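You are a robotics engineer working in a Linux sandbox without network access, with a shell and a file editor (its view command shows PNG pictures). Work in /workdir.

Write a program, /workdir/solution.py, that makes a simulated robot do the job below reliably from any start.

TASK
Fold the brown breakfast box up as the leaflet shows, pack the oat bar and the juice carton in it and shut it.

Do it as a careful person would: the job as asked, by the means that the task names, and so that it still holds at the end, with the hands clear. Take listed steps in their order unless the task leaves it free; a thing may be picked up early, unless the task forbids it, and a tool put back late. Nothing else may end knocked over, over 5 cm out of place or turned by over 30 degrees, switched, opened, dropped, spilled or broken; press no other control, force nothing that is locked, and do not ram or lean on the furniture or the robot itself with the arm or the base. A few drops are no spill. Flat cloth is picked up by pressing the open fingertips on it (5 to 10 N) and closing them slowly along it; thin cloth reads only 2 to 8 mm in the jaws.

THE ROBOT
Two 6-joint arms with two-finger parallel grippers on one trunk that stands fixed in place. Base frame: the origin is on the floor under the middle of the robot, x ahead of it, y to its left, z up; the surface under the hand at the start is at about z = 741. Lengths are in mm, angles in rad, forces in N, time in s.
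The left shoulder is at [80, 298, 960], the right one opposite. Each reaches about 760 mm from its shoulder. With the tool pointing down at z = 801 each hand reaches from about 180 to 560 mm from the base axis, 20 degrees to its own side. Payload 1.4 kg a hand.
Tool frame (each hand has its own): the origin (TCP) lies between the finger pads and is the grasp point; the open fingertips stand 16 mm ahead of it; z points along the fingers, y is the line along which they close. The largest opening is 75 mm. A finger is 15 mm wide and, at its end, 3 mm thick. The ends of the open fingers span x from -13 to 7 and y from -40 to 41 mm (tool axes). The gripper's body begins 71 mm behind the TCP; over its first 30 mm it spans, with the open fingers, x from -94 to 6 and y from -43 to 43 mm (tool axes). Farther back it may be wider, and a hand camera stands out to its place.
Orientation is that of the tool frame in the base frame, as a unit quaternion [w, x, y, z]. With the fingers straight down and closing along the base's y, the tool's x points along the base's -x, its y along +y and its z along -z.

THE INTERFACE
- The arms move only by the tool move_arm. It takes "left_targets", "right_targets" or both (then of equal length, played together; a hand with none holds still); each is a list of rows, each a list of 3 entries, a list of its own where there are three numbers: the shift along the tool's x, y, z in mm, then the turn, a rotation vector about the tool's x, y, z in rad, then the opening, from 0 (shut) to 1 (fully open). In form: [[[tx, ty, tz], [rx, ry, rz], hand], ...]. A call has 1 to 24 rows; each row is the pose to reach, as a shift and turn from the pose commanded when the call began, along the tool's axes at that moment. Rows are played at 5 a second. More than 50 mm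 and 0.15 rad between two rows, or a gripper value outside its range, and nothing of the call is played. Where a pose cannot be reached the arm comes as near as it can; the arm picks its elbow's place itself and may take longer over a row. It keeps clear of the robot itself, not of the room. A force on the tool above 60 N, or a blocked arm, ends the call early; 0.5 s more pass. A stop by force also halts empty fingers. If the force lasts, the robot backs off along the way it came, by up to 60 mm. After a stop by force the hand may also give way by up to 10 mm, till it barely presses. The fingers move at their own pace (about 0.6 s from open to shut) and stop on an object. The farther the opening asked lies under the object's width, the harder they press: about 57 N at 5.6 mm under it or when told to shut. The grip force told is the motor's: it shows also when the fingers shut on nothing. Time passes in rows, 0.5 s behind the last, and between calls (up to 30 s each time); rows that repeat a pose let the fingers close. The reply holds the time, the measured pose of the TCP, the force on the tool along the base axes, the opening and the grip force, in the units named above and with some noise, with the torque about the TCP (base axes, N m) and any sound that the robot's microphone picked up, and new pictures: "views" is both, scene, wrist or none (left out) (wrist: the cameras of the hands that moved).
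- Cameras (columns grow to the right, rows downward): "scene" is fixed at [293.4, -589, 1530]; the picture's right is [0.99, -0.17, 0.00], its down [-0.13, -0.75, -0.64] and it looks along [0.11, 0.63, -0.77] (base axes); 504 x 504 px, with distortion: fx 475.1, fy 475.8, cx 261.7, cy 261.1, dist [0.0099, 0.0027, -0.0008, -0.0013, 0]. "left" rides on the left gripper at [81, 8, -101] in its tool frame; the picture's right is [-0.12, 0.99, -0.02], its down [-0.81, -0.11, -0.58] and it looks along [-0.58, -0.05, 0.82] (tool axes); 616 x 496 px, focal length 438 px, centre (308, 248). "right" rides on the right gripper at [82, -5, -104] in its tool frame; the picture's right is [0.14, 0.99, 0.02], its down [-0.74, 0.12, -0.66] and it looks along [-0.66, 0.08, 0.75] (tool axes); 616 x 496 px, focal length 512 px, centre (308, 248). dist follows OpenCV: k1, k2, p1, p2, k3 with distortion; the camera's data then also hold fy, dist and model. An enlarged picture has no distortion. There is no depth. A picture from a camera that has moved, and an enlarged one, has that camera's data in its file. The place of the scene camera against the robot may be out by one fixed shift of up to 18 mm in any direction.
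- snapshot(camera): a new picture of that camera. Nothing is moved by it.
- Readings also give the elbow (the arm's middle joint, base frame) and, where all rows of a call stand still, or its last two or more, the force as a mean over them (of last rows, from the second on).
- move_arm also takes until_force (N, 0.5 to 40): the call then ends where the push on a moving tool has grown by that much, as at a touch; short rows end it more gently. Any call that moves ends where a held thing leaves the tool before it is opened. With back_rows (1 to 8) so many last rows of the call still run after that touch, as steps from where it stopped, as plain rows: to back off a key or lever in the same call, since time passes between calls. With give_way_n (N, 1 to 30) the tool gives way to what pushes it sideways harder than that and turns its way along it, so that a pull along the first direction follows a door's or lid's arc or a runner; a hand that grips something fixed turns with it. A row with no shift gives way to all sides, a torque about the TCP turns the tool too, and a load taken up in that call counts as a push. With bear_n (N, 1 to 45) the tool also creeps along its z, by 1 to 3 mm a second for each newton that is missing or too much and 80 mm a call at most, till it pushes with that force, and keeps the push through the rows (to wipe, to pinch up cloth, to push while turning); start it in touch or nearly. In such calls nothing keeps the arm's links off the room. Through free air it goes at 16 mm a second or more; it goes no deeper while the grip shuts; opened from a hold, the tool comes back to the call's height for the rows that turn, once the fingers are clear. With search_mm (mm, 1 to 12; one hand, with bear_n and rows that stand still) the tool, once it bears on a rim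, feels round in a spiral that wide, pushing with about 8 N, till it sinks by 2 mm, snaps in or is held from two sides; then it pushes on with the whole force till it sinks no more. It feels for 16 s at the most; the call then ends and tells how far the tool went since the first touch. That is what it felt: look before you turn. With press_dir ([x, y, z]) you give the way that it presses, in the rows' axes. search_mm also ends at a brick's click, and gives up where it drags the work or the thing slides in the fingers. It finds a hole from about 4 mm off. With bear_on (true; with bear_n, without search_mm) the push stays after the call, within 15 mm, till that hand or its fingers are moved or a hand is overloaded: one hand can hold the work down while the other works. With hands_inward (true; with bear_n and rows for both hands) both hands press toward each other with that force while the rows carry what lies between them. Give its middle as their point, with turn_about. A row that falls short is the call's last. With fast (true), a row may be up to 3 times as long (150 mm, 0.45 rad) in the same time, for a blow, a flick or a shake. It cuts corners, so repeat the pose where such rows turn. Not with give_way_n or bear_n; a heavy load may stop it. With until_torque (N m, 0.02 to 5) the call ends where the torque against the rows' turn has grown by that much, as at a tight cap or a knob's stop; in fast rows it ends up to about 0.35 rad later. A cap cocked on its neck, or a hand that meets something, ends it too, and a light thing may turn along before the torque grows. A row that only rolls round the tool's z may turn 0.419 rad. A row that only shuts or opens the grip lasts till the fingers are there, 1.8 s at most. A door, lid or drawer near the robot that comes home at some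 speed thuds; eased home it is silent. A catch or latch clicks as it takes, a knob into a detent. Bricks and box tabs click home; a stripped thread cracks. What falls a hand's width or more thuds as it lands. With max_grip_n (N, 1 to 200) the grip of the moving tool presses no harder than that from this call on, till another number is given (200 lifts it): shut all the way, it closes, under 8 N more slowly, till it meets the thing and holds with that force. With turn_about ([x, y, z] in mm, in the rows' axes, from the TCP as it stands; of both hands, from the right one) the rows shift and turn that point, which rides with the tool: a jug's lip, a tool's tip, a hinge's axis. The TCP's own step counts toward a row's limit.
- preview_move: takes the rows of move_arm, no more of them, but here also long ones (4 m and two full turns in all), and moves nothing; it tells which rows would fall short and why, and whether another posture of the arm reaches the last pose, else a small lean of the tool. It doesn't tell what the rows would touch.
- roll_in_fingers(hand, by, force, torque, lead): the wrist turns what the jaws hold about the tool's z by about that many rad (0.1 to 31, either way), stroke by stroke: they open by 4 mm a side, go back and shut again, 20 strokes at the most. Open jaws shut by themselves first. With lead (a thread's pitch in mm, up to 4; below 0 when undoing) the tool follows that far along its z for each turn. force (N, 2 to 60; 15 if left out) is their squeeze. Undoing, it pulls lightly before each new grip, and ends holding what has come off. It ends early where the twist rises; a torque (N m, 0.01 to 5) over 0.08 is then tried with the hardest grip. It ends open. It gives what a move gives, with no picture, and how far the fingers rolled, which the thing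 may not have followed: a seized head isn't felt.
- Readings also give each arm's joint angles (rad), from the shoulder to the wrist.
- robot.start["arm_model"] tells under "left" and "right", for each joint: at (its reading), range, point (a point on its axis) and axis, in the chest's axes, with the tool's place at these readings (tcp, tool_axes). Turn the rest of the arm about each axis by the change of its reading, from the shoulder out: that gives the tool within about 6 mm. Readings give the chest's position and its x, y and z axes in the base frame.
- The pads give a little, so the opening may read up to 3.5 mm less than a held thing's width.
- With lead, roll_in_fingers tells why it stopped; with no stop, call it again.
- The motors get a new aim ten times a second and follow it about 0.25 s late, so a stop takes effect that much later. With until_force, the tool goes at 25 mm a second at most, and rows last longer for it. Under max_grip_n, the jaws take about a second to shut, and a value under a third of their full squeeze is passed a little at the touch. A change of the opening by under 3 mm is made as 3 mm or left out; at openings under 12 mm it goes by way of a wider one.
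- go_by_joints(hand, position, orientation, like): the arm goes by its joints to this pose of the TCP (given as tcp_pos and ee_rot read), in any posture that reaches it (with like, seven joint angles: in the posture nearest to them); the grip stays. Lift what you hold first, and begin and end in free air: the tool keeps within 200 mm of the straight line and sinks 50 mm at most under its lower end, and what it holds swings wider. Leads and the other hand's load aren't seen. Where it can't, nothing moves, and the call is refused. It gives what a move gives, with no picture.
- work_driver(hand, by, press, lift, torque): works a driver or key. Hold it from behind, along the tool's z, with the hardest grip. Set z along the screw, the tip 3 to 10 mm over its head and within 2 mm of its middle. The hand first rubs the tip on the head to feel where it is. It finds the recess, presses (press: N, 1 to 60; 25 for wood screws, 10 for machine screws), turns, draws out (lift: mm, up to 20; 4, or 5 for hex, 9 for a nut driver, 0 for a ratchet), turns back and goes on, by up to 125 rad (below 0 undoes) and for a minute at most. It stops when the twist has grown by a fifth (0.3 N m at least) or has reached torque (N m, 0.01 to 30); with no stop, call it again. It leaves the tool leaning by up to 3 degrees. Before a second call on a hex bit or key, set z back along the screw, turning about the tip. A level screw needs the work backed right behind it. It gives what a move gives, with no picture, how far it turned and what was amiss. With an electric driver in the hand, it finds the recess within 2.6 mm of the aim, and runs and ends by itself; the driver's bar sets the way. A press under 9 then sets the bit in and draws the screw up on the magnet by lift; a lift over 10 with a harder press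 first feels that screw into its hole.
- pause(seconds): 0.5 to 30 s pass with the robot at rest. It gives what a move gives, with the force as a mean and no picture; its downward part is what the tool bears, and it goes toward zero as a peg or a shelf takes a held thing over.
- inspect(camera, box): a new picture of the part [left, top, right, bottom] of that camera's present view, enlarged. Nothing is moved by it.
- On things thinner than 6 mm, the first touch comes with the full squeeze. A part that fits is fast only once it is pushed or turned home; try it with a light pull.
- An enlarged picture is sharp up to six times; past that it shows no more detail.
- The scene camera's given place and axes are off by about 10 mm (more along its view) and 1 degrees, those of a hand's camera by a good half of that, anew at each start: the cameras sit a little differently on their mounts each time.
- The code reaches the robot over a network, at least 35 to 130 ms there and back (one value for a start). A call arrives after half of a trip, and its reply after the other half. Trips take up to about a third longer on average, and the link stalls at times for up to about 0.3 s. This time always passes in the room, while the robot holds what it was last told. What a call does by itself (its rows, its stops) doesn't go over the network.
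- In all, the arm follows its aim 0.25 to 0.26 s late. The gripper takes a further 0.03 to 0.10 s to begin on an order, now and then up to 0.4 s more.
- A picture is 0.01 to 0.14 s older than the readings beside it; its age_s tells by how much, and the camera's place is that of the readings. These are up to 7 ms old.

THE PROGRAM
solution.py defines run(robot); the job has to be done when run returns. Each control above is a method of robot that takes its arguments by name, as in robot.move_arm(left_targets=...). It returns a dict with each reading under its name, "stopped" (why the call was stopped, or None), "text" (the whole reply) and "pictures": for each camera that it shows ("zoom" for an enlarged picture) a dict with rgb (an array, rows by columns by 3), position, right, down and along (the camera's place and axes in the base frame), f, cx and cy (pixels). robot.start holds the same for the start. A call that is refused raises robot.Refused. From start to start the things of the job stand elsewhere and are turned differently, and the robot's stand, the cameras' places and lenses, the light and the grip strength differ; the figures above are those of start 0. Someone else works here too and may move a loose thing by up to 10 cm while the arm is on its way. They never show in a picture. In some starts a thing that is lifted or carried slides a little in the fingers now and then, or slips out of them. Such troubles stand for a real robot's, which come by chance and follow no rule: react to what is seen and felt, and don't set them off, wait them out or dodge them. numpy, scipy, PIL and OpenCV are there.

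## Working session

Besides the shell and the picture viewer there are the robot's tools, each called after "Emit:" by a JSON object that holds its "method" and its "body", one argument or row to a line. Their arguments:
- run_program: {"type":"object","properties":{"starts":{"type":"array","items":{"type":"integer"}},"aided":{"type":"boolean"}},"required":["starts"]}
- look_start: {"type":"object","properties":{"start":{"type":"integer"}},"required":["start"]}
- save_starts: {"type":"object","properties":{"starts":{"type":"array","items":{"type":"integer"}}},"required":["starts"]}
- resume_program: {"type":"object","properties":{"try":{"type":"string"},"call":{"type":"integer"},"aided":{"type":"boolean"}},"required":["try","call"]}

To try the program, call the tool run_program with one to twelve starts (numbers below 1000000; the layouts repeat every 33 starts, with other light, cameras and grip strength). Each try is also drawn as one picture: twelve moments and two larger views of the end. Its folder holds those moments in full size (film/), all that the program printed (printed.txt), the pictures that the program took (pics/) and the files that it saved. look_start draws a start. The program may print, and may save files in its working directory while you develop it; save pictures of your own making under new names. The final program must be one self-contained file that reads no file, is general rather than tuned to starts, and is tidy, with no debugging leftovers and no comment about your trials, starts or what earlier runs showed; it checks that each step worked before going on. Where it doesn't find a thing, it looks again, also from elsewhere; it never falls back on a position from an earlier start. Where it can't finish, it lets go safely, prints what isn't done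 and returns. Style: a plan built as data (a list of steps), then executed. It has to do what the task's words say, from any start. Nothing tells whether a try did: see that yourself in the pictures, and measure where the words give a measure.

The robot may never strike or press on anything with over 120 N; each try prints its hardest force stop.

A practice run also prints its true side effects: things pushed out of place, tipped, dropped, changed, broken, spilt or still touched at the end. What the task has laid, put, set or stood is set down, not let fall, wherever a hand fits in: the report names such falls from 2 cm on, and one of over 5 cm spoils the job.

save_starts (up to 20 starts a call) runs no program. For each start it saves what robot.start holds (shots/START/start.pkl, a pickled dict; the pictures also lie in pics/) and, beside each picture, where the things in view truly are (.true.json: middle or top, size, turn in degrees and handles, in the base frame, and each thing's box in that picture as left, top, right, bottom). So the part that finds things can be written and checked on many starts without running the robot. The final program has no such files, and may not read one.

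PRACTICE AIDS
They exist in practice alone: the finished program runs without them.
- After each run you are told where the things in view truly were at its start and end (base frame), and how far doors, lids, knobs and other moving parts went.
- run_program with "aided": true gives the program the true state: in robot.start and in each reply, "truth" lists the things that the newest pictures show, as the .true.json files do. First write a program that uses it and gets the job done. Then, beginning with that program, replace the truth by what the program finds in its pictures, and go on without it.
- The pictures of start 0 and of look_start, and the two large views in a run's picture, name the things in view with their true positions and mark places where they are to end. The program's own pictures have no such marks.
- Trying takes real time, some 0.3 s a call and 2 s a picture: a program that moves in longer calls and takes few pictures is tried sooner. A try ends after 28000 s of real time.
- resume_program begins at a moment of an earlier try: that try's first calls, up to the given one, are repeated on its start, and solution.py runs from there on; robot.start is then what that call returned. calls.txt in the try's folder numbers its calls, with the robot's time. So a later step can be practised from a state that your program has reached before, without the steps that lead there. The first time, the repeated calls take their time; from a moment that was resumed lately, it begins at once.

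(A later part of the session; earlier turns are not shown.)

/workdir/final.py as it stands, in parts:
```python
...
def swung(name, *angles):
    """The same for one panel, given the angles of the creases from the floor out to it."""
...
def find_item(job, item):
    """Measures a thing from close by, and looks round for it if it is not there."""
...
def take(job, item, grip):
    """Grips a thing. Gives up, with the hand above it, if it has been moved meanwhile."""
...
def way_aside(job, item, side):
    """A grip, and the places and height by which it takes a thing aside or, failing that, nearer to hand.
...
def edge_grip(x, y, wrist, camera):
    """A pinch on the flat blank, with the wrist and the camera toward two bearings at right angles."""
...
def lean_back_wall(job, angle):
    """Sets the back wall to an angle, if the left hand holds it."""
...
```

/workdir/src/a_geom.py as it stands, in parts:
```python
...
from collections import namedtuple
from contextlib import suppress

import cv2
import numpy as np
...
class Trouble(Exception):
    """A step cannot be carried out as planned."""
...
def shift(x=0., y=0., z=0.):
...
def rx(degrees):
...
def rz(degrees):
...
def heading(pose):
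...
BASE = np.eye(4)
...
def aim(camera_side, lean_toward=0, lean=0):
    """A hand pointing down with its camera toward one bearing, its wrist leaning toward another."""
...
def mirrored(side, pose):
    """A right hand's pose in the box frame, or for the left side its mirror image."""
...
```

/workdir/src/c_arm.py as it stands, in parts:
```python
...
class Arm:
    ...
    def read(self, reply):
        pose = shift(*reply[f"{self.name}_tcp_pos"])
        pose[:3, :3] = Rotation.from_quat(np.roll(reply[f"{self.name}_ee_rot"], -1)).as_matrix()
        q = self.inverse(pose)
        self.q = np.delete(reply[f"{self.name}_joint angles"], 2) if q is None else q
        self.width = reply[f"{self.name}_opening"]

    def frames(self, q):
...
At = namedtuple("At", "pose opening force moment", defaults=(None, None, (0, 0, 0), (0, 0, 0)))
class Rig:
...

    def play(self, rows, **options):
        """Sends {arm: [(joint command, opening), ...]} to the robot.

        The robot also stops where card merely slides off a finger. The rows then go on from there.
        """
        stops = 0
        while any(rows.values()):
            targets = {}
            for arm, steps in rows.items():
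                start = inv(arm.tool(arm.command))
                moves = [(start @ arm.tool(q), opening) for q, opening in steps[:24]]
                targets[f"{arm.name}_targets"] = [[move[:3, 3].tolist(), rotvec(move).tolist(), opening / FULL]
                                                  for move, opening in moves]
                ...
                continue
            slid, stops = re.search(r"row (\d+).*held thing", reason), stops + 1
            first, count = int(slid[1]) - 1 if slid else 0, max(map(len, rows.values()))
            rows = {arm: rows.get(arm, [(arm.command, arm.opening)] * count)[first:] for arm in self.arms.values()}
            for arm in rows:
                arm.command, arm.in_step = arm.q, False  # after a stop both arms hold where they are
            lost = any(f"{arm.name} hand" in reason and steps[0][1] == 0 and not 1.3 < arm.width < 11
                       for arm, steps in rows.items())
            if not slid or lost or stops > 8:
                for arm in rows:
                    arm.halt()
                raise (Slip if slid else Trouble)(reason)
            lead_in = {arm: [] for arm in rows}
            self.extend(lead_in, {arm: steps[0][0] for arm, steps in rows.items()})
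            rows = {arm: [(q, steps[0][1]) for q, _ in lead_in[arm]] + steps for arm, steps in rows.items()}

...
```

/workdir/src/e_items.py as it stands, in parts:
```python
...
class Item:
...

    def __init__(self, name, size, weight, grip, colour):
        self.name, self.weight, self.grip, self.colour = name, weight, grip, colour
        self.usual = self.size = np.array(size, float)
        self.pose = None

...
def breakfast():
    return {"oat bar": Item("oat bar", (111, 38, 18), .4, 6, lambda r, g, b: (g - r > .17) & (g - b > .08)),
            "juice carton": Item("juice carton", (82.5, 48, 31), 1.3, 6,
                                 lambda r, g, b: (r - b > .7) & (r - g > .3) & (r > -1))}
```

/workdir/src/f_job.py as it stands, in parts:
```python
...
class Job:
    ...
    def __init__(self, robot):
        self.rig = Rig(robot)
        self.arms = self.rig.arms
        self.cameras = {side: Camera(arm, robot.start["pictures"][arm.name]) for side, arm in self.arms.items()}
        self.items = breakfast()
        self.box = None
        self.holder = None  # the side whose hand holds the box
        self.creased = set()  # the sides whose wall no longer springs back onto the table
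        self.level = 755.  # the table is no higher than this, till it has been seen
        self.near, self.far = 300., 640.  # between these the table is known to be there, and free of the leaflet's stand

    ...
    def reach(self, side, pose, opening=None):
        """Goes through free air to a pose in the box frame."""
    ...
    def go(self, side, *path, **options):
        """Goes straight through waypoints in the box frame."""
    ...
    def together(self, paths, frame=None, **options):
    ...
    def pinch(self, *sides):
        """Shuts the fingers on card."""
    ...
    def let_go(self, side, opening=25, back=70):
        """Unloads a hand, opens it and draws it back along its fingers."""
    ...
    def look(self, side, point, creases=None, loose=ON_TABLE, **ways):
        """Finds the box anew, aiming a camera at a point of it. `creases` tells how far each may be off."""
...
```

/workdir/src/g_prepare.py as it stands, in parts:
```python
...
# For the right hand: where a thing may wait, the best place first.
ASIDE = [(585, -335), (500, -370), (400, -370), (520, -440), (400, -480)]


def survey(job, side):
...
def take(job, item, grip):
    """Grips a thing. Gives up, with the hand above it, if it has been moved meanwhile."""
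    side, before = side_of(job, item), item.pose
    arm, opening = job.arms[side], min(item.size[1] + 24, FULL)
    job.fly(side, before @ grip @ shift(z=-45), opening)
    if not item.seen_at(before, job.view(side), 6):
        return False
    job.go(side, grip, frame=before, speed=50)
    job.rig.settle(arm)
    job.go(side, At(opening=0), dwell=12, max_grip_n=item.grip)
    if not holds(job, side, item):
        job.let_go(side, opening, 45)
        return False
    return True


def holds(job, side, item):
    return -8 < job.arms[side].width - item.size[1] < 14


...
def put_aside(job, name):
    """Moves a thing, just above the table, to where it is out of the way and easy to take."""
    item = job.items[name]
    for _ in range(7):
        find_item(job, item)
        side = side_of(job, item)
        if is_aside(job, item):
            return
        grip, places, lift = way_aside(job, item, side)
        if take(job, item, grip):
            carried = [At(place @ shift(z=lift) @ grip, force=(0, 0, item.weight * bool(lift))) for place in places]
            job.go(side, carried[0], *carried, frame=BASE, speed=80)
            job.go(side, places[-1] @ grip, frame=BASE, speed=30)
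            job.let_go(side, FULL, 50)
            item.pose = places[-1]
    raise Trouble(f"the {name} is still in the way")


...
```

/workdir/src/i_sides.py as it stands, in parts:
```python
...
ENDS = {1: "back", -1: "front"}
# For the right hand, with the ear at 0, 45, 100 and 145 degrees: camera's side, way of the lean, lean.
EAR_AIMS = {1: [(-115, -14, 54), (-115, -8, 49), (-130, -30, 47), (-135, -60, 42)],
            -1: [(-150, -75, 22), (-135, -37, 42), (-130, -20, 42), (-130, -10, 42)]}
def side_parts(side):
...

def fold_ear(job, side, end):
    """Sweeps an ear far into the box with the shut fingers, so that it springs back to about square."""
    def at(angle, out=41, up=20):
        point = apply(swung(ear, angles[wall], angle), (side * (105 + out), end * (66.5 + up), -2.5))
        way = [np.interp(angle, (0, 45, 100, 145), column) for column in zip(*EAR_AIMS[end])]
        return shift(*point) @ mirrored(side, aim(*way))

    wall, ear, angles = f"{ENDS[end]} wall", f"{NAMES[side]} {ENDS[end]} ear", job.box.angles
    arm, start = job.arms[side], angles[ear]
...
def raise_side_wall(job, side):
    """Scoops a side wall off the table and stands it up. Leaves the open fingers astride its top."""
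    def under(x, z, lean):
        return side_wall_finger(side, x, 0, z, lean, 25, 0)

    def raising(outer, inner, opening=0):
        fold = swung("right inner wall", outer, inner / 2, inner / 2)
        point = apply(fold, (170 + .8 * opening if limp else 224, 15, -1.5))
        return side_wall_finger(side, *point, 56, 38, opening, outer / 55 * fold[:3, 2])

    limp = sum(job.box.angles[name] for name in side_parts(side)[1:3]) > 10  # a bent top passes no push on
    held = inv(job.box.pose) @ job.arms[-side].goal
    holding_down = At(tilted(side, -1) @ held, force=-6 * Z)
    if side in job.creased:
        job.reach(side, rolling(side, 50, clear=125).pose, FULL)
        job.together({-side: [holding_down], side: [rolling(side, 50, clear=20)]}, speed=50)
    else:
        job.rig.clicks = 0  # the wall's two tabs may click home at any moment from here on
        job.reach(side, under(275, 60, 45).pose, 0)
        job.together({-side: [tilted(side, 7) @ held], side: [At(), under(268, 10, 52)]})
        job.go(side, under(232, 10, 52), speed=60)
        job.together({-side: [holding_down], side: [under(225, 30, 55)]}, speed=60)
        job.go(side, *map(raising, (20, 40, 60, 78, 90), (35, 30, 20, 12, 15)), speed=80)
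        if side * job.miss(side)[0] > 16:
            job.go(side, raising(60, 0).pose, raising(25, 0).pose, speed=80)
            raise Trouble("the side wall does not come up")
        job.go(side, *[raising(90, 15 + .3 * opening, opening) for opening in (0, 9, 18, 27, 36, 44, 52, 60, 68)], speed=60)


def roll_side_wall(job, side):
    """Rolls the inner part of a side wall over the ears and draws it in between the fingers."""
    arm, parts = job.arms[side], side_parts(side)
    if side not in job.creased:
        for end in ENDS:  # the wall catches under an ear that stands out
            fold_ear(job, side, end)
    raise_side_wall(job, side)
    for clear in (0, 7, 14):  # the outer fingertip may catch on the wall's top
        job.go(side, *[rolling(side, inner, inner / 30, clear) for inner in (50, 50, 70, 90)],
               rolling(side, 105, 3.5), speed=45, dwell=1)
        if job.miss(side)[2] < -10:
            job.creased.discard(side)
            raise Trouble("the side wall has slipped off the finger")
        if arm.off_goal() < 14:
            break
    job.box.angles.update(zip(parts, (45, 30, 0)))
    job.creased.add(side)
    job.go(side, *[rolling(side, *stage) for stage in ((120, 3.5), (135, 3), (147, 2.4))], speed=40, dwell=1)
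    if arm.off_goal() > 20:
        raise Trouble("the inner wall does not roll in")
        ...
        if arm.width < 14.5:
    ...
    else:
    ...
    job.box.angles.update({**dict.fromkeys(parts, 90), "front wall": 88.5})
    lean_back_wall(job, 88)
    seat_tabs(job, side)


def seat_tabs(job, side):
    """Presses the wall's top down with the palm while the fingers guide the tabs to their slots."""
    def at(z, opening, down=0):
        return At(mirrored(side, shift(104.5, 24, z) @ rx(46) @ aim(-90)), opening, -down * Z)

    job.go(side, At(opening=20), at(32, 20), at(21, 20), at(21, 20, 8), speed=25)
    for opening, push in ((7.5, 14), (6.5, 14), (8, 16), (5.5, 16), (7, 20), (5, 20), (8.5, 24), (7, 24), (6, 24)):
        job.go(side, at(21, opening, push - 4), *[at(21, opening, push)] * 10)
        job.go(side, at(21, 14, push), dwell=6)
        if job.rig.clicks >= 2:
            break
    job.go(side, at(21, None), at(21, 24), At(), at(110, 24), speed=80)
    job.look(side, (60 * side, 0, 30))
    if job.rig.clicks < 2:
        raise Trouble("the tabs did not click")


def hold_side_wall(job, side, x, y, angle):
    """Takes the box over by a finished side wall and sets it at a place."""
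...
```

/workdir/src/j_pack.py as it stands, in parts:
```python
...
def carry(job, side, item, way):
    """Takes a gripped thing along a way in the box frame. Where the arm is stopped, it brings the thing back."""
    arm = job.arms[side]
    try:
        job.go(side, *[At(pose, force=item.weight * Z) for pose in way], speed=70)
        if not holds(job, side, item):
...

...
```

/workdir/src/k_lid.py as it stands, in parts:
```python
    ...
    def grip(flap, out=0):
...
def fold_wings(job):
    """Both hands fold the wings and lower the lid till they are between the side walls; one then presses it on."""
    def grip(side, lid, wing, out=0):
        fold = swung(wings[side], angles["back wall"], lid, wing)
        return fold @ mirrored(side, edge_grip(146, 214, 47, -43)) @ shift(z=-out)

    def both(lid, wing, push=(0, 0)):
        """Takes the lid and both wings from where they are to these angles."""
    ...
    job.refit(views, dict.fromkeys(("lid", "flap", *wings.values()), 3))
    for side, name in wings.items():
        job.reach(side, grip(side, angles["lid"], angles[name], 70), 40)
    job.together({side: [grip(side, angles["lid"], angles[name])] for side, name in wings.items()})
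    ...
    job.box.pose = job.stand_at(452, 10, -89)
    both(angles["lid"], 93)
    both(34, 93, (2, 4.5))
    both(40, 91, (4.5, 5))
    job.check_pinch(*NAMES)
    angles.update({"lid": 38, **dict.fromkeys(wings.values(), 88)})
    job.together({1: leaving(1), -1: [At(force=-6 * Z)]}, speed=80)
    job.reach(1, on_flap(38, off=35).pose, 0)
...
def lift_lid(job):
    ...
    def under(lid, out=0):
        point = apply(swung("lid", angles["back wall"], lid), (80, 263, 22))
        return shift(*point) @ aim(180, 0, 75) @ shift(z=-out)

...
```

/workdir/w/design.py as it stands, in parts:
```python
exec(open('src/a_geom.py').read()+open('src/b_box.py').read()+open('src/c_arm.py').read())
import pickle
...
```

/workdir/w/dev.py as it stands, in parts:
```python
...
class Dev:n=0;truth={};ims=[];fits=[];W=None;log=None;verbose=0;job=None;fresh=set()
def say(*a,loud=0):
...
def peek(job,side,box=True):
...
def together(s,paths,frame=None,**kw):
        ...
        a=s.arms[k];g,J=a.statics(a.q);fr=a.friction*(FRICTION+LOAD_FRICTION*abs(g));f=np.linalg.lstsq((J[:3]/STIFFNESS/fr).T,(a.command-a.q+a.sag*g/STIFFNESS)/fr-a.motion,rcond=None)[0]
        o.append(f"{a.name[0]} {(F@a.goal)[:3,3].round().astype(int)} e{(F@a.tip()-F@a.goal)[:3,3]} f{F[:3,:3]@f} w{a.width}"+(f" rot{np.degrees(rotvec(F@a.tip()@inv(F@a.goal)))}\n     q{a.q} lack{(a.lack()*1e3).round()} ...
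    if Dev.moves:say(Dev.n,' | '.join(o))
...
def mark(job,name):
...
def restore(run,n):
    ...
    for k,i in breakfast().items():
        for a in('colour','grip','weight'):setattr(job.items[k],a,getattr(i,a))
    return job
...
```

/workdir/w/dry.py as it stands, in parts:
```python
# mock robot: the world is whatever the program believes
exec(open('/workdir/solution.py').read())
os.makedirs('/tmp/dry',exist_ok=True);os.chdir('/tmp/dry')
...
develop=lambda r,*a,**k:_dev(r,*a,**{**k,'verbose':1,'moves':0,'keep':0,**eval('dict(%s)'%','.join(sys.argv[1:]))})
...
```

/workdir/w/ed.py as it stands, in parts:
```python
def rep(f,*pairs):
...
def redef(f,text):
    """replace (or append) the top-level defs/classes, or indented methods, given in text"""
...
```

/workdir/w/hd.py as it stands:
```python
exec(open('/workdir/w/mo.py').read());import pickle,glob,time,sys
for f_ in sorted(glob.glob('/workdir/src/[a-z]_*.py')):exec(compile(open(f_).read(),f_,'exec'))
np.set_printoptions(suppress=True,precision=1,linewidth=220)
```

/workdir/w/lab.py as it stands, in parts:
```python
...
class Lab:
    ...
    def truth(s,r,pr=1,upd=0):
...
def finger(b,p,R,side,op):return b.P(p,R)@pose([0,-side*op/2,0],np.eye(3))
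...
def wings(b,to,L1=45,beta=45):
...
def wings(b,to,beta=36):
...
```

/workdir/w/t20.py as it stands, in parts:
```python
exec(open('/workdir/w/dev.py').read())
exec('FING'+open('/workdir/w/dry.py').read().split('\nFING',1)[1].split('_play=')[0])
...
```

```bash
cd /workdir && mkdir -p bak/s9 && cp src/*.py bak/s9/ && cat > /tmp/e.py <<'E'
exec(open('/workdir/w/ed.py').read())
rep('c_arm.py','''        self.width = reply[f"{self.name}_opening"]
''','''        self.width, self.squeeze = reply[f"{self.name}_opening"], reply[f"{self.name}_grip_force"]
''','''    def play(self, rows, **options):
        """Sends {arm: [(joint command, opening), ...]} to the robot.

        The robot also stops where card merely slides off a finger. The rows then go on from there.
''','''    def play(self, rows, laden=False, **options):
        """Sends {arm: [(joint command, opening), ...]} to the robot. `laden` tells that a thing is carried.

        The robot also stops where card merely slides off a finger. The rows then go on from there.
''','if not slid or lost or stops > 8:','if not slid or lost or laden or stops > 8:')
rep('e_items.py','''    def __init__(self, name, size, weight, grip, colour):
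        self.name, self.weight, self.grip, self.colour = name, weight, grip, colour''','''    def __init__(self, name, size, weight, colour):
        self.name, self.weight, self.colour = name, weight, colour''','.4, 6, lambda','.4, lambda','''1.3, 6,
                                 lambda''','''1.3,
                                 lambda''')
rep('g_prepare.py','''    job.go(side, At(opening=0), dwell=12, max_grip_n=item.grip)
    if not holds(job, side, item):
        job.let_go(side, opening, 45)
        return False
    return True
''','''    job.go(side, At(opening=0), dwell=12, max_grip_n=GENTLE)
    if not holds(job, side, item):
        job.let_go(side, opening, 45)
        return False
    job.go(side, At(opening=arm.width - 1.5))  # jaws that are told to shut would crush a thing that slips in them
    return True
''','''    return -8 < job.arms[side].width - item.size[1] < 14''','''    arm = job.arms[side]
    return -8 < arm.width - item.size[1] < 14 and arm.squeeze > GENTLE / 3''',
'*carried, frame=BASE, speed=80)','*carried, frame=BASE, speed=80, laden=True)',
'''(520, -440), (400, -480)]
''','''(520, -440), (400, -480)]
GENTLE = 4  # the grip on the things to pack
''')
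rep('j_pack.py','for pose in way], speed=70)','for pose in way], speed=70, laden=True)')
rep('/workdir/w/dev.py',"('colour','grip','weight')","('colour','weight')","w{a.width}\"","w{a.width}\"+(f' g{a.squeeze}' if a.width>25 and a.squeeze>1 else '')")
rep('f_job.py','''        self.creased = set()  # the sides whose wall no longer springs back onto the table
''','')
rep('i_sides.py','(-130, -30, 47), (-135, -60, 42)]','(-135, -35, 47), (-148, -67, 42)]',
'''    limp = sum(job.box.angles[name] for name in side_parts(side)[1:3]) > 10  # a bent top passes no push on
''','''    start, bend = side_wall_angles(job, side)
    limp = bend > 10  # a bent top passes no push on
''','    if side in job.creased:\n','    if start > 38:\n',
'''def fold_ear(job''','''def side_wall_angles(job, side):
    """How far a side wall stands up, and how far its inner part is rolled over."""
    outer, top, inner = (job.box.angles[name] for name in side_parts(side)[:3])
    return outer, top + inner


def fold_ear(job''','''    if side not in job.creased:
        for end in ENDS:  # the wall catches under an ear that stands out
            fold_ear(job, side, end)
    raise_side_wall(job, side)
''','','''            job.creased.discard(side)
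''','','''    job.creased.add(side)
''','','''    lean_back_wall(job, 88)
    seat_tabs(job, side)
''','''    lean_back_wall(job, 88)


def astride(side, z, opening, down=0):
    """A waypoint with the fingers on both sides of a side wall and the palm, which bears the push, on its top."""
    return At(mirrored(side, shift(104.5, 24, z) @ rx(46) @ aim(-90)), opening, -down * Z, .065 * down * X)
''','''def hold_side_wall(''','''def close_side_wall(job, side):
    outer, bend = side_wall_angles(job, side)
    if outer < 20:
        for end in ENDS:  # the wall catches under an ear that stands out
            fold_ear(job, side, end)
    if outer < 80 or bend < 160:
        raise_side_wall(job, side)
        roll_side_wall(job, side)
    else:
        job.reach(side, astride(side, 110, 50).pose, 50)
        job.go(side, astride(side, 32, 50), speed=60)
    seat_tabs(job, side)


def hold_side_wall(''')
redef('i_sides.py','''
def seat_tabs(job, side):
    """Presses the wall's top down with the palm while the fingers guide the tabs to their slots."""
    at = partial(astride, side)
    job.go(side, At(opening=20), at(32, 20), at(21, 20), at(21, 20, 8), speed=25)
    for opening, push in ((7.5, 14), (6.5, 16), (8, 18), (5.5, 20), (7, 24), (8.5, 24), (6, 28), (7.5, 32)):
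        job.go(side, at(21, opening, push - 4), *[at(21, opening, push)] * 10)
        job.go(side, at(21, 14, push), dwell=6)
        if job.rig.clicks >= 2:
            job.go(side, at(21, 14, max(push, 19)), dwell=4)
            break
    job.go(side, at(21, None), at(21, 24), At(), at(110, 24), speed=80)
    job.look(side, (60 * side, 0, 30))
    if job.rig.clicks < 2:
        raise Trouble("the tabs did not click")
''')
rep('a_geom.py','from contextlib import suppress\n','from contextlib import suppress\nfrom functools import partial\n')
s=open('/workdir/src/z_plan.py').read().replace('roll_side_wall','close_side_wall');open('/workdir/src/z_plan.py','w').write(s)
rep('k_lid.py','''    def grip(side, lid, wing, out=0):
        fold = swung(wings[side], angles["back wall"], lid, wing)
        return fold @ mirrored(side, edge_grip(146, 214, 47, -43)) @ shift(z=-out)
''','''    def grip(side, lid, wing, out=0):
        fold = swung(wings[side], angles["back wall"], lid, wing)
        return fold @ mirrored(side, edge_grip(146, 214, wrist, wrist - 90)) @ shift(z=-out)
''','''    for side, name in wings.items():
        job.reach(side, grip(''','''    wrist = 35  # low enough for the hands to come in under the flap
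    for side, name in wings.items():
        job.reach(side, grip(''','''    both(angles["lid"], 93)
''','''    both(angles["lid"], 93)
    job.together({side: [At(opening=9)] for side in NAMES}, dwell=2)
    wrist = 47  # high enough for the cameras to stay off the table
    job.together({side: [grip(side, angles["lid"], 93)] for side in NAMES}, dwell=2)
    job.pinch(*NAMES)
''','''        return shift(*point) @ aim(180, 0, 75) @ shift(z=-out)''','''        return shift(*point) @ rz(-87 - heading(job.box.pose)) @ aim(190, 0, 70) @ shift(z=-out)''')
E
python /tmp/e.py; grep -n '^== ' runs/118_start37/log.txt | head -7; grep -n '!!' runs/118_start37/log.txt | head; cat > solution.py <<'E'
exec(open('/workdir/w/dev.py').read())
def run(robot):develop(robot,first=21,resume=('118_start35',485))
E
python w/dry.py 2>&1 | cut -c1-200 | head -50
```

```text
1:== 0: 0 find the things and calibrate
5:== 81: 1 put the oat bar aside
14:== 100: 2 put the juice carton aside
25:== 123: 3 square the blank
31:== 144: 4 lay the oat bar ready
33:== 148: 5 lay the juice carton ready
35:== 152: 6 raise the back wall
19:   !! 116 ['heard: crack']
101:   !! 255 ['heard: click, click']
145:   !! 318 ['heard: click, click']
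== 485: 21 fold the wings into the box
   # 489 0.76/377 moved [ 0.   1.1 -0.3] -0.0 
  gap 494 r ['fold_wings:55'] rw:-2f2@0.1
  gap 494 l ['fold_wings:55'] lw:-2f2@0.1
  gap 495 r ['both:37'] rw:-5f23@0.2
  gap 495 l ['both:37'] lw:-5f23@0.2
  gap 496 r ['both:37'] rw:-4f18@0.4
  gap 496 l ['both:37'] lw:-4f18@0.4
  gap 497 r ['fold_wings:59'] rw:2f2@0.2
  gap 497 l ['fold_wings:59'] lw:2f2@0.2
  gap 498 r ['fold_wings:61'] flap:-2f68@0.5 rw:2f23@0.5
  gap 498 l ['fold_wings:61'] flap:-2f68@0.5 lw:2f23@0.5
  gap 499 r ['fold_wings:62'] flap:-1f68@0.1 rw:-3f23@0.1
  gap 499 l ['fold_wings:62'] flap:-1f68@0.1 lw:-2f23@0.1
  gap 500 r ['both:37'] flap:-1f68@0.1 rw:-3f23@0.1
  gap 500 l ['both:37'] flap:-1f68@0.1 lw:-2f23@0.1
  gap 501 r ['both:37'] flap:0f78@0.1 rw:-3f4@1.0 joint:0.11
  gap 501 l ['both:37'] flap:0f78@0.1 lw:-3f4@1.0 joint:0.13
  gap 502 r ['fold_wings:67'] flap:3f78@0.2 rw:-4f18@0.1 joint:0.11
  gap 502 l ['fold_wings:67'] flap:5f78@0.0 lw:-4f18@0.0 joint:0.13
  gap 505 r ['fold_wings:69'] flap:-1f2@1.0
  gap 506 l ['fold_wings:70'] flap:3f78@0.2 lw:-4f18@0.1 joint:0.12
  gap 506 r ['fold_wings:70'] flap:-4f10@0.2
  gap 507 r ['fold_wings:71'] flap:-8f41@0.9
  gap 509 r ['fold_wings:73'] flap:-7f34@0.1
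   # 517 0.80/1129 moved [ 0.2 -0.   0. ] 0.0  lid=42 rw=85 lw=83
== 517: 22 tuck the flap in
  gap 519 l ['tuck_flap:137'] bw:-5f41@1.0 lid:-5f41@1.0 lbe:7cam@1.0 low:4cam@1.0 lwt:5cam@1.0
  gap 521 r ['press:126'] flap:-2f2@0.8
  gap 521 l ['press:126'] bw:-5f41@0.1 lid:-5f41@0.1 lbe:7cam@0.1 low:4cam@0.1 lwt:5cam@0.1
  gap 522 r ['press:126'] flap:-3f10@0.5
  gap 522 l ['press:126'] bw:-5f41@0.5 lid:-5f41@0.5 lbe:7cam@0.5 low:4cam@0.5 lwt:5cam@0.5
  gap 523 r ['press:126'] flap:-4f18@0.5
  gap 523 l ['press:126'] bw:-6f41@0.5 lid:-6f41@0.5 lbe:6cam@0.5 low:4cam@0.5 lwt:5cam@0.5
  gap 524 r ['press:126'] flap:-6f28@0.5
  gap 524 l ['press:126'] bw:-6f41@0.5 lid:-6f41@0.5 lbe:6cam@0.5 low:3cam@0.5 lwt:5cam@0.5
  gap 525 r ['press:126'] flap:-7f34@0.2
  gap 525 l ['press:126'] bw:-7f41@0.5 lid:-7f41@0.5 lbe:6cam@0.5 low:3cam@0.5 lwt:4cam@0.5
  gap 526 r ['press:126'] flap:-8f41@0.5
  gap 526 l ['press:126'] bw:-7f41@0.5 lid:-7f41@0.5 lbe:6cam@0.5 low:3cam@0.5 lwt:4cam@0.5
  gap 527 r ['press:126'] flap:-9f49@0.5
  gap 527 l ['press:126'] bw:-7f41@0.5 lid:-7f41@0.5 lbe:6cam@0.5 low:3cam@0.5 lwt:4cam@0.5
  gap 528 r ['press:126'] lid:-4f10@0.7 flap:-10f49@0.2
  gap 528 l ['press:126'] bw:-7f41@0.2 lid:-7f41@0.2 lbe:6cam@0.2 low:3cam@0.2 lwt:4cam@0.2
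  gap 529 r ['press:126'] lid:-7f34@0.7 flap:-12f68@0.7
  gap 529 l ['press:126'] bw:-6f41@0.2 lid:-6f41@0.2 lbe:6cam@0.2 low:3cam@0.2 lwt:4cam@0.2
  gap 530 r ['press:126'] lid:-10f58@0.5 flap:-12f68@0.3
  gap 530 l ['press:126'] bw:-6f41@0.2 lid:-6f41@0.2 lbe:6cam@0.2 low:4cam@0.2 lwt:5cam@0.2
  gap 531 r ['press:126'] lid:-8f68@0.2 flap:-13f68@0.7
  gap 531 l ['press:126'] bw:-5f41@0.2 lid:-5f41@0.2 lbe:7cam@0.2 low:4cam@0.2 lwt:5cam@0.2
```

Emit:
{"method": "resume_program", "body": {
  "try": "118_start35",
  "call": 485,
  "aided": true
}}

```text
start 35: the program ran to its end; ended at 1358 s after 74 calls; force stops 0; side effects: none; picture: runs/125_start35/film.png
truly, at the start (base frame, mm): brown breakfast box middle [425.0, 88.0, 751.0], turned -68.0 degrees; oat bar middle [495.0, 384.0, 758.0], turned -23.0 degrees; brown breakfast box inside top [429.0, 89.0, 752.0], turned -68.0 degrees; juice carton middle [586.0, -228.0, 763.0], turned -35.0 degrees; brown breakfast box left front ear middle [283.0, 176.0, 751.0], turned to -0.0 degrees (shut 90.0, open 0.0); brown breakfast box left outer wall middle [373.0, 221.0, 751.0], turned to 0.0 degrees (shut 90.0, open 0.0); brown breakfast box front wall middle [332.0, 51.0, 751.0], turned to 0.0 degrees (shut 90.0, open 0.0); brown breakfast box left wall top middle [359.0, 256.0, 751.0], turned to 0.0 degrees (shut 90.0, open 0.0); brown breakfast box left inner wall middle [345.0, 290.0, 751.0], turned to 0.0 degrees (shut 90.0, open 0.0); brown breakfast box left back ear middle [468.0, 250.0, 751.0], turned to 0.0 degrees (shut 90.0, open 0.0); brown breakfast box back wall middle [519.0, 125.0, 751.0], turned to -0.0 degrees (shut 90.0, open 0.0); brown breakfast box right front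 ear middle [382.0, -75.0, 751.0], turned to -0.0 degrees (shut 90.0, open 0.0); brown breakfast box right outer wall middle [478.0, -45.0, 751.0], turned to 0.0 degrees (shut 90.0, open 0.0); brown breakfast box left lid wing middle [567.0, 276.0, 751.0], turned to 0.0 degrees (shut 90.0, open 0.0); brown breakfast box right wall top middle [492.0, -81.0, 751.0], turned to 0.0 degrees (shut 90.0, open 0.0); brown breakfast box right back ear middle [568.0, -1.0, 751.0], turned to 0.0 degrees (shut 90.0, open 0.0)
truly, at the end (base frame, mm): brown breakfast box right wall top middle [464.0, -93.0, 820.0], turned to 88.0 degrees (shut 90.0, open 0.0); brown breakfast box left wall top middle [449.0, 117.0, 820.0], turned to 87.1 degrees (shut 90.0, open 0.0); brown breakfast box right lid wing middle [463.0, -85.0, 791.0], turned to 89.1 degrees (shut 90.0, open 0.0); brown breakfast box left lid wing middle [450.0, 109.0, 791.0], turned to 89.1 degrees (shut 90.0, open 0.0); brown breakfast box lid middle [457.0, 12.0, 817.0], turned to 91.0 degrees (shut 90.0, open 0.0); brown breakfast box right inner wall middle [464.0, -89.0, 786.0], turned to 91.4 degrees (shut 90.0, open 0.0); brown breakfast box right outer wall middle [464.0, -96.0, 785.0], turned to 89.6 degrees (shut 90.0, open 0.0); brown breakfast box left inner wall middle [449.0, 113.0, 786.0], turned to 92.3 degrees (shut 90.0, open 0.0); brown breakfast box left outer wall middle [449.0, 120.0, 785.0], turned to 89.6 degrees (shut 90.0, open 0.0); brown breakfast box front wall middle [390.0, 7.0, 785.0], turned to 89.3 degrees (shut 90.0, open 0.0); brown breakfast box tuck flap middle [393.0, 7.0, 784.0], turned to 88.6 degrees (shut 90.0, open 0.0); brown breakfast box back wall middle [522.0,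 17.0, 785.0], turned to 91.0 degrees (shut 90.0, open 0.0)
truly, parts that move: brown breakfast box left front ear turns from 90 (shut) to 0 (open) degrees: -0 at the start, -37.9 to 143.7 on the way, 89.6 at the end; brown breakfast box left outer wall turns from 90 (shut) to 0 (open) degrees: 0 at the start, -1.5 to 90.4 on the way, 89.6 at the end; brown breakfast box front wall turns from 90 (shut) to 0 (open) degrees: 0 at the start, -1.6 to 151.4 on the way, 89.3 at the end; brown breakfast box left wall top turns from 90 (shut) to 0 (open) degrees: 0 at the start, -0.7 to 99.3 on the way, 87.1 at the end; brown breakfast box left inner wall turns from 90 (shut) to 0 (open) degrees: 0 at the start, 0 to 109.9 on the way, 92.3 at the end; brown breakfast box left back ear turns from 90 (shut) to 0 (open) degrees: 0 at the start, -2.1 to 140.1 on the way, 89.6 at the end; brown breakfast box back wall turns from 90 (shut) to 0 (open) degrees: -0 at the start, -0 to 96 on the way, 91 at the end; brown breakfast box right front ear turns from 90 (shut) to 0 (open) degrees: -0 at the start, -38.4 to 140.7 on the way, 89.6 at the end
done 255s
```

```bash
cd /workdir && w/lg | cut -c1-150
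```

```text
125_start35
== 485: 21 fold the wings into the box
 # 489 0.78/516 moved [-0.6 0.9 0.3] 0.2 ERR [-0.4 -0.8 0.1] 0.1
493 r [146 68 149] e[-1.7 -1.8 1.1] f[0.3 0.8 0.3] w40.0 | l [-146 68 149] e[-0.5 -2.1 0.6] f[0.5 0.6 -0.6] w40.0
494 r [146 68 149] e[-2.2 -0.9 0.2] f[0.6 0.3 0.5] w2.0 | l [-146 68 149] e[-0.2 -1.3 0.1] f[0.2 0.3 -0.2] w2.1
495 r [128 30 149] e[-0.5 -1.5 -0.3] f[-1.9 3.6 -3.7] w2.0 | l [-128 30 149] e[0.1 -2.3 -0.3] f[0.9 1.4 -1.6] w2.1
496 r [94 18 149] e[0.6 0. -1.6] f[0.5 -1.9 1.6] w2.1 | l [-94 18 149] e[-0.8 0.5 -0.9] f[0.1 -0.8 0.6] w2.1
497 r [94 18 149] e[4.3 -0.8 -1.6] f[-0.8 0.9 -1.1] w8.3 | l [-94 18 149] e[-4.2 -0.7 -1. ] f[0.8 0.9 -1. ] w8.3
498 r [94 18 149] e[4.5 5.6 2.8] f[-0.6 -1.7 0.7] w8.3 | l [-94 18 149] e[-5.7 5.3 2.8] f[1.1 -0.6 -0.4] w8.3
499 r [94 18 149] e[-1.1 3.1 2.4] f[0.1 -0.6 0.6] w2.2 | l [-94 18 149] e[-1.8 4.1 2.5] f[0.5 -0.4 -0.1] w2.1
500 r [94 -17 109] e[-2.1 0. 2.1] f[0.3 0.4 -5. ] w2.1 | l [-94 -17 109] e[-0.4 1.1 4.5] f[0.7 1.9 -6.1] w2.1
501 r [96 -21 100] e[-2.4 -0.1 1.7] f[0.1 1.2 -5.6] w2.1 | l [-96 -21 100] e[0.1 0.5 4.7] f[0.7 2.3 -6.6] w2.1
502 r [161 -48 140] e[2.6 2.8 5.4] f[-1. 0.8 -1.2] w14.1 | l [-96 -21 100] e[0.2 0.5 4.6] f[0.7 2.6 -8.2] w2.1
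505 r [35 -27 179] e[1.5 -0.1 5.8] f[-1.8 1.3 -2.4] w0.0
506 l [-161 -48 140] e[-2.9 3.7 6.6] f[0.9 0.4 -1. ] w14.0 | r [35 -34 172] e[1.4 1.8 3.5] f[0.1 -0.8 -3.2] w0.0
507 r [35 -54 147] e[2.1 -0.6 -4.8] f[-0.4 0.1 -2.8] w0.0
509 r [35 -28 205] e[0.2 0.9 1. ] f[-0.5 0.3 -1. ] w0.0
 # 517 0.85/1377 moved [0.3 7.9 -1.2] -2.6 ERR [0.4 -1.7 -1.2] 0.3 bw=91 lid=39(38) rw=60(88) lw=124(88)
== 517: 22 tuck the flap in
519 l [10 82 50] e[-1.3 2.1 2. ] f[0.7 0.3 -0.1] w0.0
521 r [10 -16 177] e[1.9 -4. 0.6] f[-0.9 1.2 -1.6] w75.0 | l [10 82 50] e[-1. 2.4 1.9] f[0.1 -0.2 0.4] w0.0
522 r [10 -18 168] e[2.8 -5.8 -2. ] f[-1.1 2.7 -2.3] w75.0 | l [10 82 50] e[-0.5 2.7 1.9] f[0. -1.4 0.2] w0.0
523 r [10 -17 158] e[3.5 -5.5 -2. ] f[-1.2 4. -2.8] w75.0 | l [10 82 50] e[-0.6 2.5 1.7] f[0.1 -2.5 0.2] w0.0
524 r [10 -16 150] e[4.1 -3.9 -1.8] f[-1.8 5.5 -3.9] w75.0 | l [10 82 50] e[-0.2 2.3 1.7] f[-0.1 -3.8 0. ] w0.0
525 r [10 -14 142] e[5.3 -1.1 -3.5] f[-2.5 6.7 -4.6] w72.2 g2.0 | l [10 82 50] e[-0.5 1.7 2.2] f[-0.1 -4.9 0. ] w0.0
526 r [10 -13 135] e[4.2 3.4 1.1] f[-3.2 7. -5.2] w64.7 g1.9 | l [10 82 50] e[-0.2 1.8 2.6] f[-0.1 -5.5 0. ] w0.0
527 r [10 -12 129] e[3.6 2.1 4.9] f[-4.2 7.5 -6.6] w58.1 g2.5 | l [10 82 50] e[-0.4 1.4 2.5] f[-0.1 -5.6 -0. ] w0.0
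528 r [10 -20 123] e[3.7 -4.6 -9.1] f[-3.2 6. -4.8] w45.5 g2.2 | l [10 82 50] e[0.1 2.3 3.4] f[-0.1 -5.4 -0.1] w0.0
529 r [10 -26 112] e[2.1 -4.9 -9.3] f[-2.6 3.6 -4.7] w45.6 g4.0 | l [10 82 50] e[-0.2 2. 3. ] f[0. -3.5 0. ] w0.0
530 r [10 -30 101] e[2.6 -3.3 -8.9] f[-1.4 1.1 -2.3] w43.7 g4.9 | l [10 82 50] e[1. 1. 3.5] f[-0.1 -2.5 -0.2] w0.0
531 r [10 -33 90] e[1.9 -2. -5.7] f[-1.2 0.5 -1.7] w43.7 g4.3 | l [10 82 50] e[1.4 0.5 3.4] f[-0.4 -2.6 -0.2] w0.0
532 r [10 -34 88] e[1.8 -1.6 -5.8] f[-0.9 -0.2 -0.7] w43.7 g5.3 | l [10 82 50] e[1.5 0.5 3.4] f[-0.5 -2.6 -0.4] w0.0
533 r [10 -39 88] e[-2.7 0.6 3.3] f[-0.6 -0.8 -0.9] w52.2 g2.8 | l [10 82 50] e[1.5 0. 3.2] f[-0.6 -1.6 -0.6] w0.0
534 r [10 -48 87] e[-6.5 6.5 4.9] f[0.2 -1.1 -0.1] w66.4 | l [10 82 50] e[0.9 -2. 1.8] f[-0.6 -1.2 -0.4] w0.0
535 r [10 -56 78] e[-5.7 7.6 3. ] f[0.3 -1.1 -1.8] w75.0 | l [10 82 50] e[0.9 -2.8 1.7] f[-0.5 -0.7 -0.4] w0.0
536 r [10 -56 68] e[-1.6 2.6 3.2] f[0. -0.8 -3.9] w75.0 | l [10 82 50] e[0.8 -2.7 1.6] f[-0.4 -0.4 -0.4] w0.0
537 r [10 -56 128] e[-0.6 2.8 1.3] f[0.3 -0.5 -0.2] w75.0 | l [-42 91 79] e[-0.6 2.9 2.1] f[0.3 -0. -0.5] w0.0
 # 546 0.96/1542 moved [-2.9 -9.2 1.6] 5.6 ERR [0.1 -1.1 0.5] 0.1 lid=84(91) flap=89 rw=88(89) lw=88(89)
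== 546: 23 press the lid shut
549 r [0 -50 69] e[3. -5.9 -0.3] f[-0.1 0.5 -10.7] w59.8
551 r [0 -53 129] e[-4.4 5.5 6.8] f[0.5 -0.6 -0.9] w60.1
 # 559 0.96/1571 moved [-0.1 -0.3 0.4] 0.1 ERR [-0. -1.4 0.9] 0.2 lid=84(91)
== 559: end
done 255s
```

```bash
cd /workdir && cat > solution.py <<'E'
exec(open('/workdir/w/dev.py').read())
def run(robot):develop(robot,first=2,last=3,resume=('118_start37',100),verbose=1)
E
```

```text
(no output)
```

Emit:
{"method": "resume_program", "body": {
  "try": "118_start37",
  "call": 100,
  "aided": true
}}

```text
start 37: the program ran to its end; ended at 344 s after 52 calls; force stops 0; side effects: togo juice broken; picture: runs/126_start37/film.png
truly, at the start (base frame, mm): brown breakfast box middle [322.0, -91.0, 738.0], turned -95.0 degrees; oat bar middle [503.0, 266.0, 745.0], turned 84.0 degrees; brown breakfast box inside top [326.0, -91.0, 739.0], turned -95.0 degrees; juice carton middle [341.0, -416.0, 752.0], turned -1.0 degrees; brown breakfast box right outer wall middle [311.0, -234.0, 738.0], turned to 0.0 degrees (shut 90.0, open 0.0); brown breakfast box right wall top middle [308.0, -271.0, 738.0], turned to 0.0 degrees (shut 90.0, open 0.0); brown breakfast box right back ear middle [411.0, -234.0, 738.0], turned to 0.0 degrees (shut 90.0, open 0.0); brown breakfast box right inner wall middle [305.0, -309.0, 738.0], turned to 0.0 degrees (shut 90.0, open 0.0); brown breakfast box right front ear middle [212.0, -218.0, 738.0], turned to -0.0 degrees (shut 90.0, open 0.0); brown breakfast box back wall middle [423.0, -99.0, 738.0], turned to -0.0 degrees (shut 90.0, open 0.0); brown breakfast box front wall middle [221.0, -83.0, 738.0], turned to 0.0 degrees (shut 90.0, open 0.0); brown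 breakfast box right lid wing middle [513.0, -230.0, 738.0], turned to 0.0 degrees (shut 90.0, open 0.0); brown breakfast box lid middle [522.0, -107.0, 738.0], turned to -0.0 degrees (shut 90.0, open 0.0); brown breakfast box left outer wall middle [333.0, 51.0, 738.0], turned to 0.0 degrees (shut 90.0, open 0.0); brown breakfast box left back ear middle [432.0, 36.0, 738.0], turned to 0.0 degrees (shut 90.0, open 0.0); brown breakfast box left front ear middle [233.0, 51.0, 738.0], turned to -0.0 degrees (shut 90.0, open 0.0)
truly, at the end (base frame, mm): brown breakfast box middle [322.0, -91.0, 738.0], turned -95.0 degrees; oat bar middle [573.0, 331.0, 745.0], turned -176.0 degrees; brown breakfast box inside top [326.0, -91.0, 739.0], turned -95.0 degrees; juice carton middle [585.0, -336.0, 752.0], turned 99.0 degrees; brown breakfast box right lid wing middle [513.0, -230.0, 738.0], turned to 0.0 degrees (shut 90.0, open 0.0); brown breakfast box left outer wall middle [333.0, 51.0, 738.0], turned to 0.0 degrees (shut 90.0, open 0.0); brown breakfast box left wall top middle [336.0, 89.0, 738.0], turned to 0.0 degrees (shut 90.0, open 0.0); brown breakfast box right back ear middle [411.0, -234.0, 738.0], turned to 0.0 degrees (shut 90.0, open 0.0); brown breakfast box left inner wall middle [339.0, 126.0, 738.0], turned to 0.0 degrees (shut 90.0, open 0.0); brown breakfast box left back ear middle [432.0, 36.0, 738.0], turned to 0.0 degrees (shut 90.0, open 0.0); brown breakfast box left front ear middle [233.0, 51.0, 738.0], turned to -0.0 degrees (shut 90.0, open 0.0); brown breakfast box lid middle [522.0, -107.0, 738.0], turned to -0.0 degrees (shut 90.0, open 0.0); brown breakfast box back wall middle [423.0, -99.0, 738.0], turned to -0.0 degrees (shut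 90.0, open 0.0); brown breakfast box tuck flap middle [617.0, -115.0, 738.0], turned to -0.0 degrees (shut 90.0, open 0.0); brown breakfast box right wall top middle [308.0, -271.0, 738.0], turned to 0.0 degrees (shut 90.0, open 0.0); brown breakfast box right outer wall middle [311.0, -234.0, 738.0], turned to 0.0 degrees (shut 90.0, open 0.0)
truly, parts that move: brown breakfast box right outer wall turns from 90 (shut) to 0 (open) degrees: 0 at the start, 0 to 0 on the way, 0 at the end; brown breakfast box right wall top turns from 90 (shut) to 0 (open) degrees: 0 at the start, 0 to 0 on the way, 0 at the end; brown breakfast box right back ear turns from 90 (shut) to 0 (open) degrees: 0 at the start, 0 to 0 on the way, 0 at the end; brown breakfast box right inner wall turns from 90 (shut) to 0 (open) degrees: 0 at the start, 0 to 0 on the way, 0 at the end; brown breakfast box right front ear turns from 90 (shut) to 0 (open) degrees: -0 at the start, -0 to -0 on the way, -0 at the end; brown breakfast box back wall turns from 90 (shut) to 0 (open) degrees: -0 at the start, -0 to -0 on the way, -0 at the end; brown breakfast box front wall turns from 90 (shut) to 0 (open) degrees: 0 at the start, 0 to 0 on the way, 0 at the end; brown breakfast box right lid wing turns from 90 (shut) to 0 (open) degrees: 0 at the start, 0 to 0 on the way, 0 at the end
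== 100: 2 put the juice carton aside
   i 104 juice carton 43.2 [ 411.  -462.2] 155 [96.8 36.4 56. ] ERR [ 64.2 -48.5  12.5] 66 true size [51.0, 87.0, 32.0]
   i 109 juice carton 1.1 [ 347.4 -412.8] 89 [85.5 49.8 31.1] ERR [0.7 0.9 0. ] 0 true size [51.0, 87.0, 32.0]
112 r [-2  0  8] e[ 0.2  3.2 -0.3] f[ 0.1 -0.4 -0.1] w75.1
115 r [324  45   8] e[-1.1  0.5  0.5] f[ 0.3  0.1 -1. ] w49.5 g6.2
116 r [324  45   8] e[-1.1  0.5  0.5] f[ 0.3  0.1 -1. ] w49.5 g6.2
   !! 117 ['heard: crack', 'stopped in row 9 (right hand): the held thing left the tool']
RETRY 117 stopped in row 9 (right hand): the held thing left the tool; the commanded pose is now the measured one ['put_aside:171', 'go:47', 'together:51']
Could not put the juice carton aside (attempt 1): stopped in row 9 (right hand): the held thing left the tool; the commanded pose is now the measured one.
118 r [295 119  23] e[-0.3 -0.6 -0.3] f[-0.  -0.1  0.5] w62.1
119 r [ 416 -378  820] e[ 3.8  0.4 -0.5] f[-0.7 -0.   1.1] w62.1
120 l [-395  152  119] e[ 0.9 -0.8  0.2] f[-0.2 -0.2  0.9] w74.5
121 l [499 293 917] e[ 3.3 -0.1  2. ] f[-0.3 -0.  -0.3] w74.5
   # 133 0.93/1086 moved [ 0.1 -0.3 -0. ] 0.0 ERR [ 0.1 -0.3 -0. ] 0.0
   i 137 juice carton 1.2 [ 410.9 -386.4] 100 [78.3 45.6 30.5] ERR [-8.9  5.1 -0.2] -17 true size [51.0, 87.0, 32.0]
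140 r [-2  0  8] e[ 2.9  1.2 -0.8] f[-0.5  0.   0.1] w70.0
143 r [292 107   8] e[-1.1  4.4  0.4] f[ 0.3 -0.2 -1.3] w49.3 g6.8
144 r [292 107   8] e[-1.1  4.4  0.4] f[ 0.3 -0.2 -1.3] w49.3 g6.9
145 r [ 587 -335  759] e[2.3 0.3 2.3] f[-1.  -0.   3.7] w49.3 g7.0
146 r [ 587 -335  747] e[-2.4  1.8 -0.1] f[-0.  -0.2  1.2] w49.0 g4.7
147 r [226 278   8] e[-1.7 -0.8  0. ] f[ 0.2 -0.2  1.1] w75.1
148 r [ 574 -334  795] e[1.8 1.7 2.6] f[-0.9 -0.1  2.2] w75.1
   i 152 juice carton 1.1 [ 590.4 -332.8] 6 [81.6 47.5 31.1] ERR [-0.3  0.4  0.1] -3 true size [51.0, 87.0, 32.0]
== 152: end
done 101s
```

```bash
cd /workdir && sed -n 14,25p runs/118_start37/log.txt | cut -c1-160; cat runs/119*/solution.py | tail -12; cut -c1-160 runs/119*/log.txt; python w/t15.py | tail -30 | cut -c1-200
```

```text
== 100: 2 put the juice carton aside
   i 104 juice carton 42.0 [ 414.2 -460.4] 149 [96.7 36.3 55.9] ERR [ 67.4 -46.8  12.5] 59 true size [51.0, 87.0, 32.0]
   i 109 juice carton 1.1 [ 347.1 -412.8] 89 [85.6 49.8 31. ] ERR [0.3 0.8 0. ] 0 true size [51.0, 87.0, 32.0]
112 r [-2  0  8] e[ 0.   3.2 -0.7] f[ 0.1 -0.5 -0.7] w75.1
115 r [324  45   8] e[-0.8  1.7  1.1] f[ 0.3  0.  -1.5] w49.5
   !! 116 ['heard: crack']
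116 r [ 587 -335  759] e[ 3.8 -0.2  4.2] f[-1.   0.   3.1] w43.7
117 r [ 587 -335  747] e[ 3.1  0.  14.4] f[ 1.  -0.1 -3.5] w43.7
118 r [226 278   8] e[-0.7 -2.  -2.6] f[0.  0.  0.5] w74.7
119 r [ 574 -334  795] e[3.3 0.7 2.4] f[ 0.5 -0.1 -3.2] w74.7
   i 123 juice carton 0.9 [ 588.6 -335. ] -4 [81.1 47.2 30.9] ERR [-1.1  0.3 -0.1] -1 true size [51.0, 87.0, 32.0]
== 123: 3 square the blank
    def play(s,rows,**k):
        while rows[arm]:
            pl(s,{arm:rows[arm][:4]});rows={arm:rows[arm][4:]};peek(job,1,False);t=Dev.truth['juice carton'];tell(L[0]);say('    ',t['centre'],t['tilt'],t['yaw'],loud=1)
    c=Rig.call;L=[0]
    def call(s,control,**k):
        r=c(s,control,**k)
        if control=='move_arm':L[0]=r
        return r
    Rig.call=call;pl=Rig.play;Rig.play=play
    carried=[At(place@shift(z=lift)@grip,force=(0,0,1.3)) for place in places]
    peek(job,1,False);job.go(1,carried[0],*carried,frame=BASE,speed=80)
def run(robot):develop(robot,first=2,last=2,resume=('118_start37',100),before=b)
100 49.5 6.5 [1.4, -1.4, 0.0] False
101 49.5 6.9 [1.3, -0.5, 0.0] False
[[ 1.  -0.  -0.3 -2. ]
 [-0.  -1.   0.   0. ]
 [-0.3  0.  -1.   8. ]
 [ 0.   0.   0.   1. ]] 12 [89, 106, 124, 141, 159, 176]
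   o 102 ERR [-0. -0.  0.] -0.0
   !! 103 ['stopped in row 4 (right hand): the held thing left the tool']
069_start1 ['2j:110 ["right hand out of reach, approached as far as the ', '2j:111 ["right hand out of reach, approached as far as the ', '2j:112 ["right hand out of reach, approached as far as the ',
069_start6 ["2j:113 ['stopped in row 2 (right hand): the held thing left"]
070_start6 ['2j: 114 ez 5.1']
078_start6 ['18j: 336 ez 10.9']
085_start0 ["2j:115 ['heard: crack'] "]
085_start1 ["2j:121 ['heard: crack'] "]
085_start3 ["2j:113 ['heard: crack'] "]
087_start1 ['2j: 115 ez 7.5']
101_start10 ['1o: 93 ez 5.2']
101_start2 ["16o:344 ['stopped in row 8 (left hand): the held thing left "]
108_start10 ['1o: 93 ez 4.8']
110_start12 ["2j:111 ['heard: crack']"]
110_start18 ['1o: 93 ez 5.0']
118_start37 ["2j:116 ['heard: crack']", '2j: 117 ez 14.4']
118_start41 ["4o:154 ['stopped in row 7 (left hand): the held thing left "]
118_start43 ['1o: 93 ez 6.2']
118_start51 ['1o: 96 ez 5.5']
126_start37 ["2j:117 ['heard: crack', 'stopped in row 9 (right hand): the"]
212
```

```bash
cd /workdir && head -8 runs/119*/solution.py; cat > solution.py <<'E'
exec(open('/workdir/w/dev.py').read())
def b(job):
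    arm=job.arms[1];G=arm.goal
    def tell():
        peek(job,1,False);t=Dev.truth['juice carton'];say('    ',arm.width,arm.squeeze,(arm.tip()-G)[:3,3],t['centre'],t['tilt'],t['yaw'],t['size'],loud=1)
    tell()
    job.go(1,At(shift(z=12)@G,force=1.3*Z),frame=BASE);tell()
    for i in range(3):job.go(1,At(force=1.3*Z),frame=BASE);tell()
    for i in range(6):job.go(1,At(shift(15*i+15,0,12)@G,force=1.3*Z),frame=BASE);tell()
def run(robot):develop(robot,first=2,last=2,resume=('118_start37',100),before=b,moves=0)
E
python - <<'E'
s=open('/workdir/solution.py').read()
s=s.replace("    arm=job.arms[1];G=arm.goal\n","    item=job.items['juice carton'];find_item(job,item);grip,places,lift=way_aside(job,item,1);take(job,item,grip);mark(job,'held')\n    arm=job.arms[1];G=arm.goal\n")
open('/workdir/solution.py','w').write(s)
E
```

```text
exec(open('/workdir/w/dev.py').read())
TRIES=1
def b(job):
    def tell(r):say(Dev.n,r['right_opening'],r['right_grip_force'],r['right_ft_force'],'crack' in r['text'],loud=1)
    r=Dev.robot.start;tell(r);tell(job.rig.call('pause',seconds=1))
    for a in job.arms.values():a.read(r);a.command=a.q;a.halt();a.in_step=False
    arm=job.arms[1];arm.opening=0;item=job.items['juice carton'];item.pose=job.stand_at(347.1,-412.8,89);item.size=np.array([85.6,49.8,31])
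    grip,places,lift=way_aside(job,item,1);say(grip,lift,[round(heading(p)) for p in places],loud=1)
```

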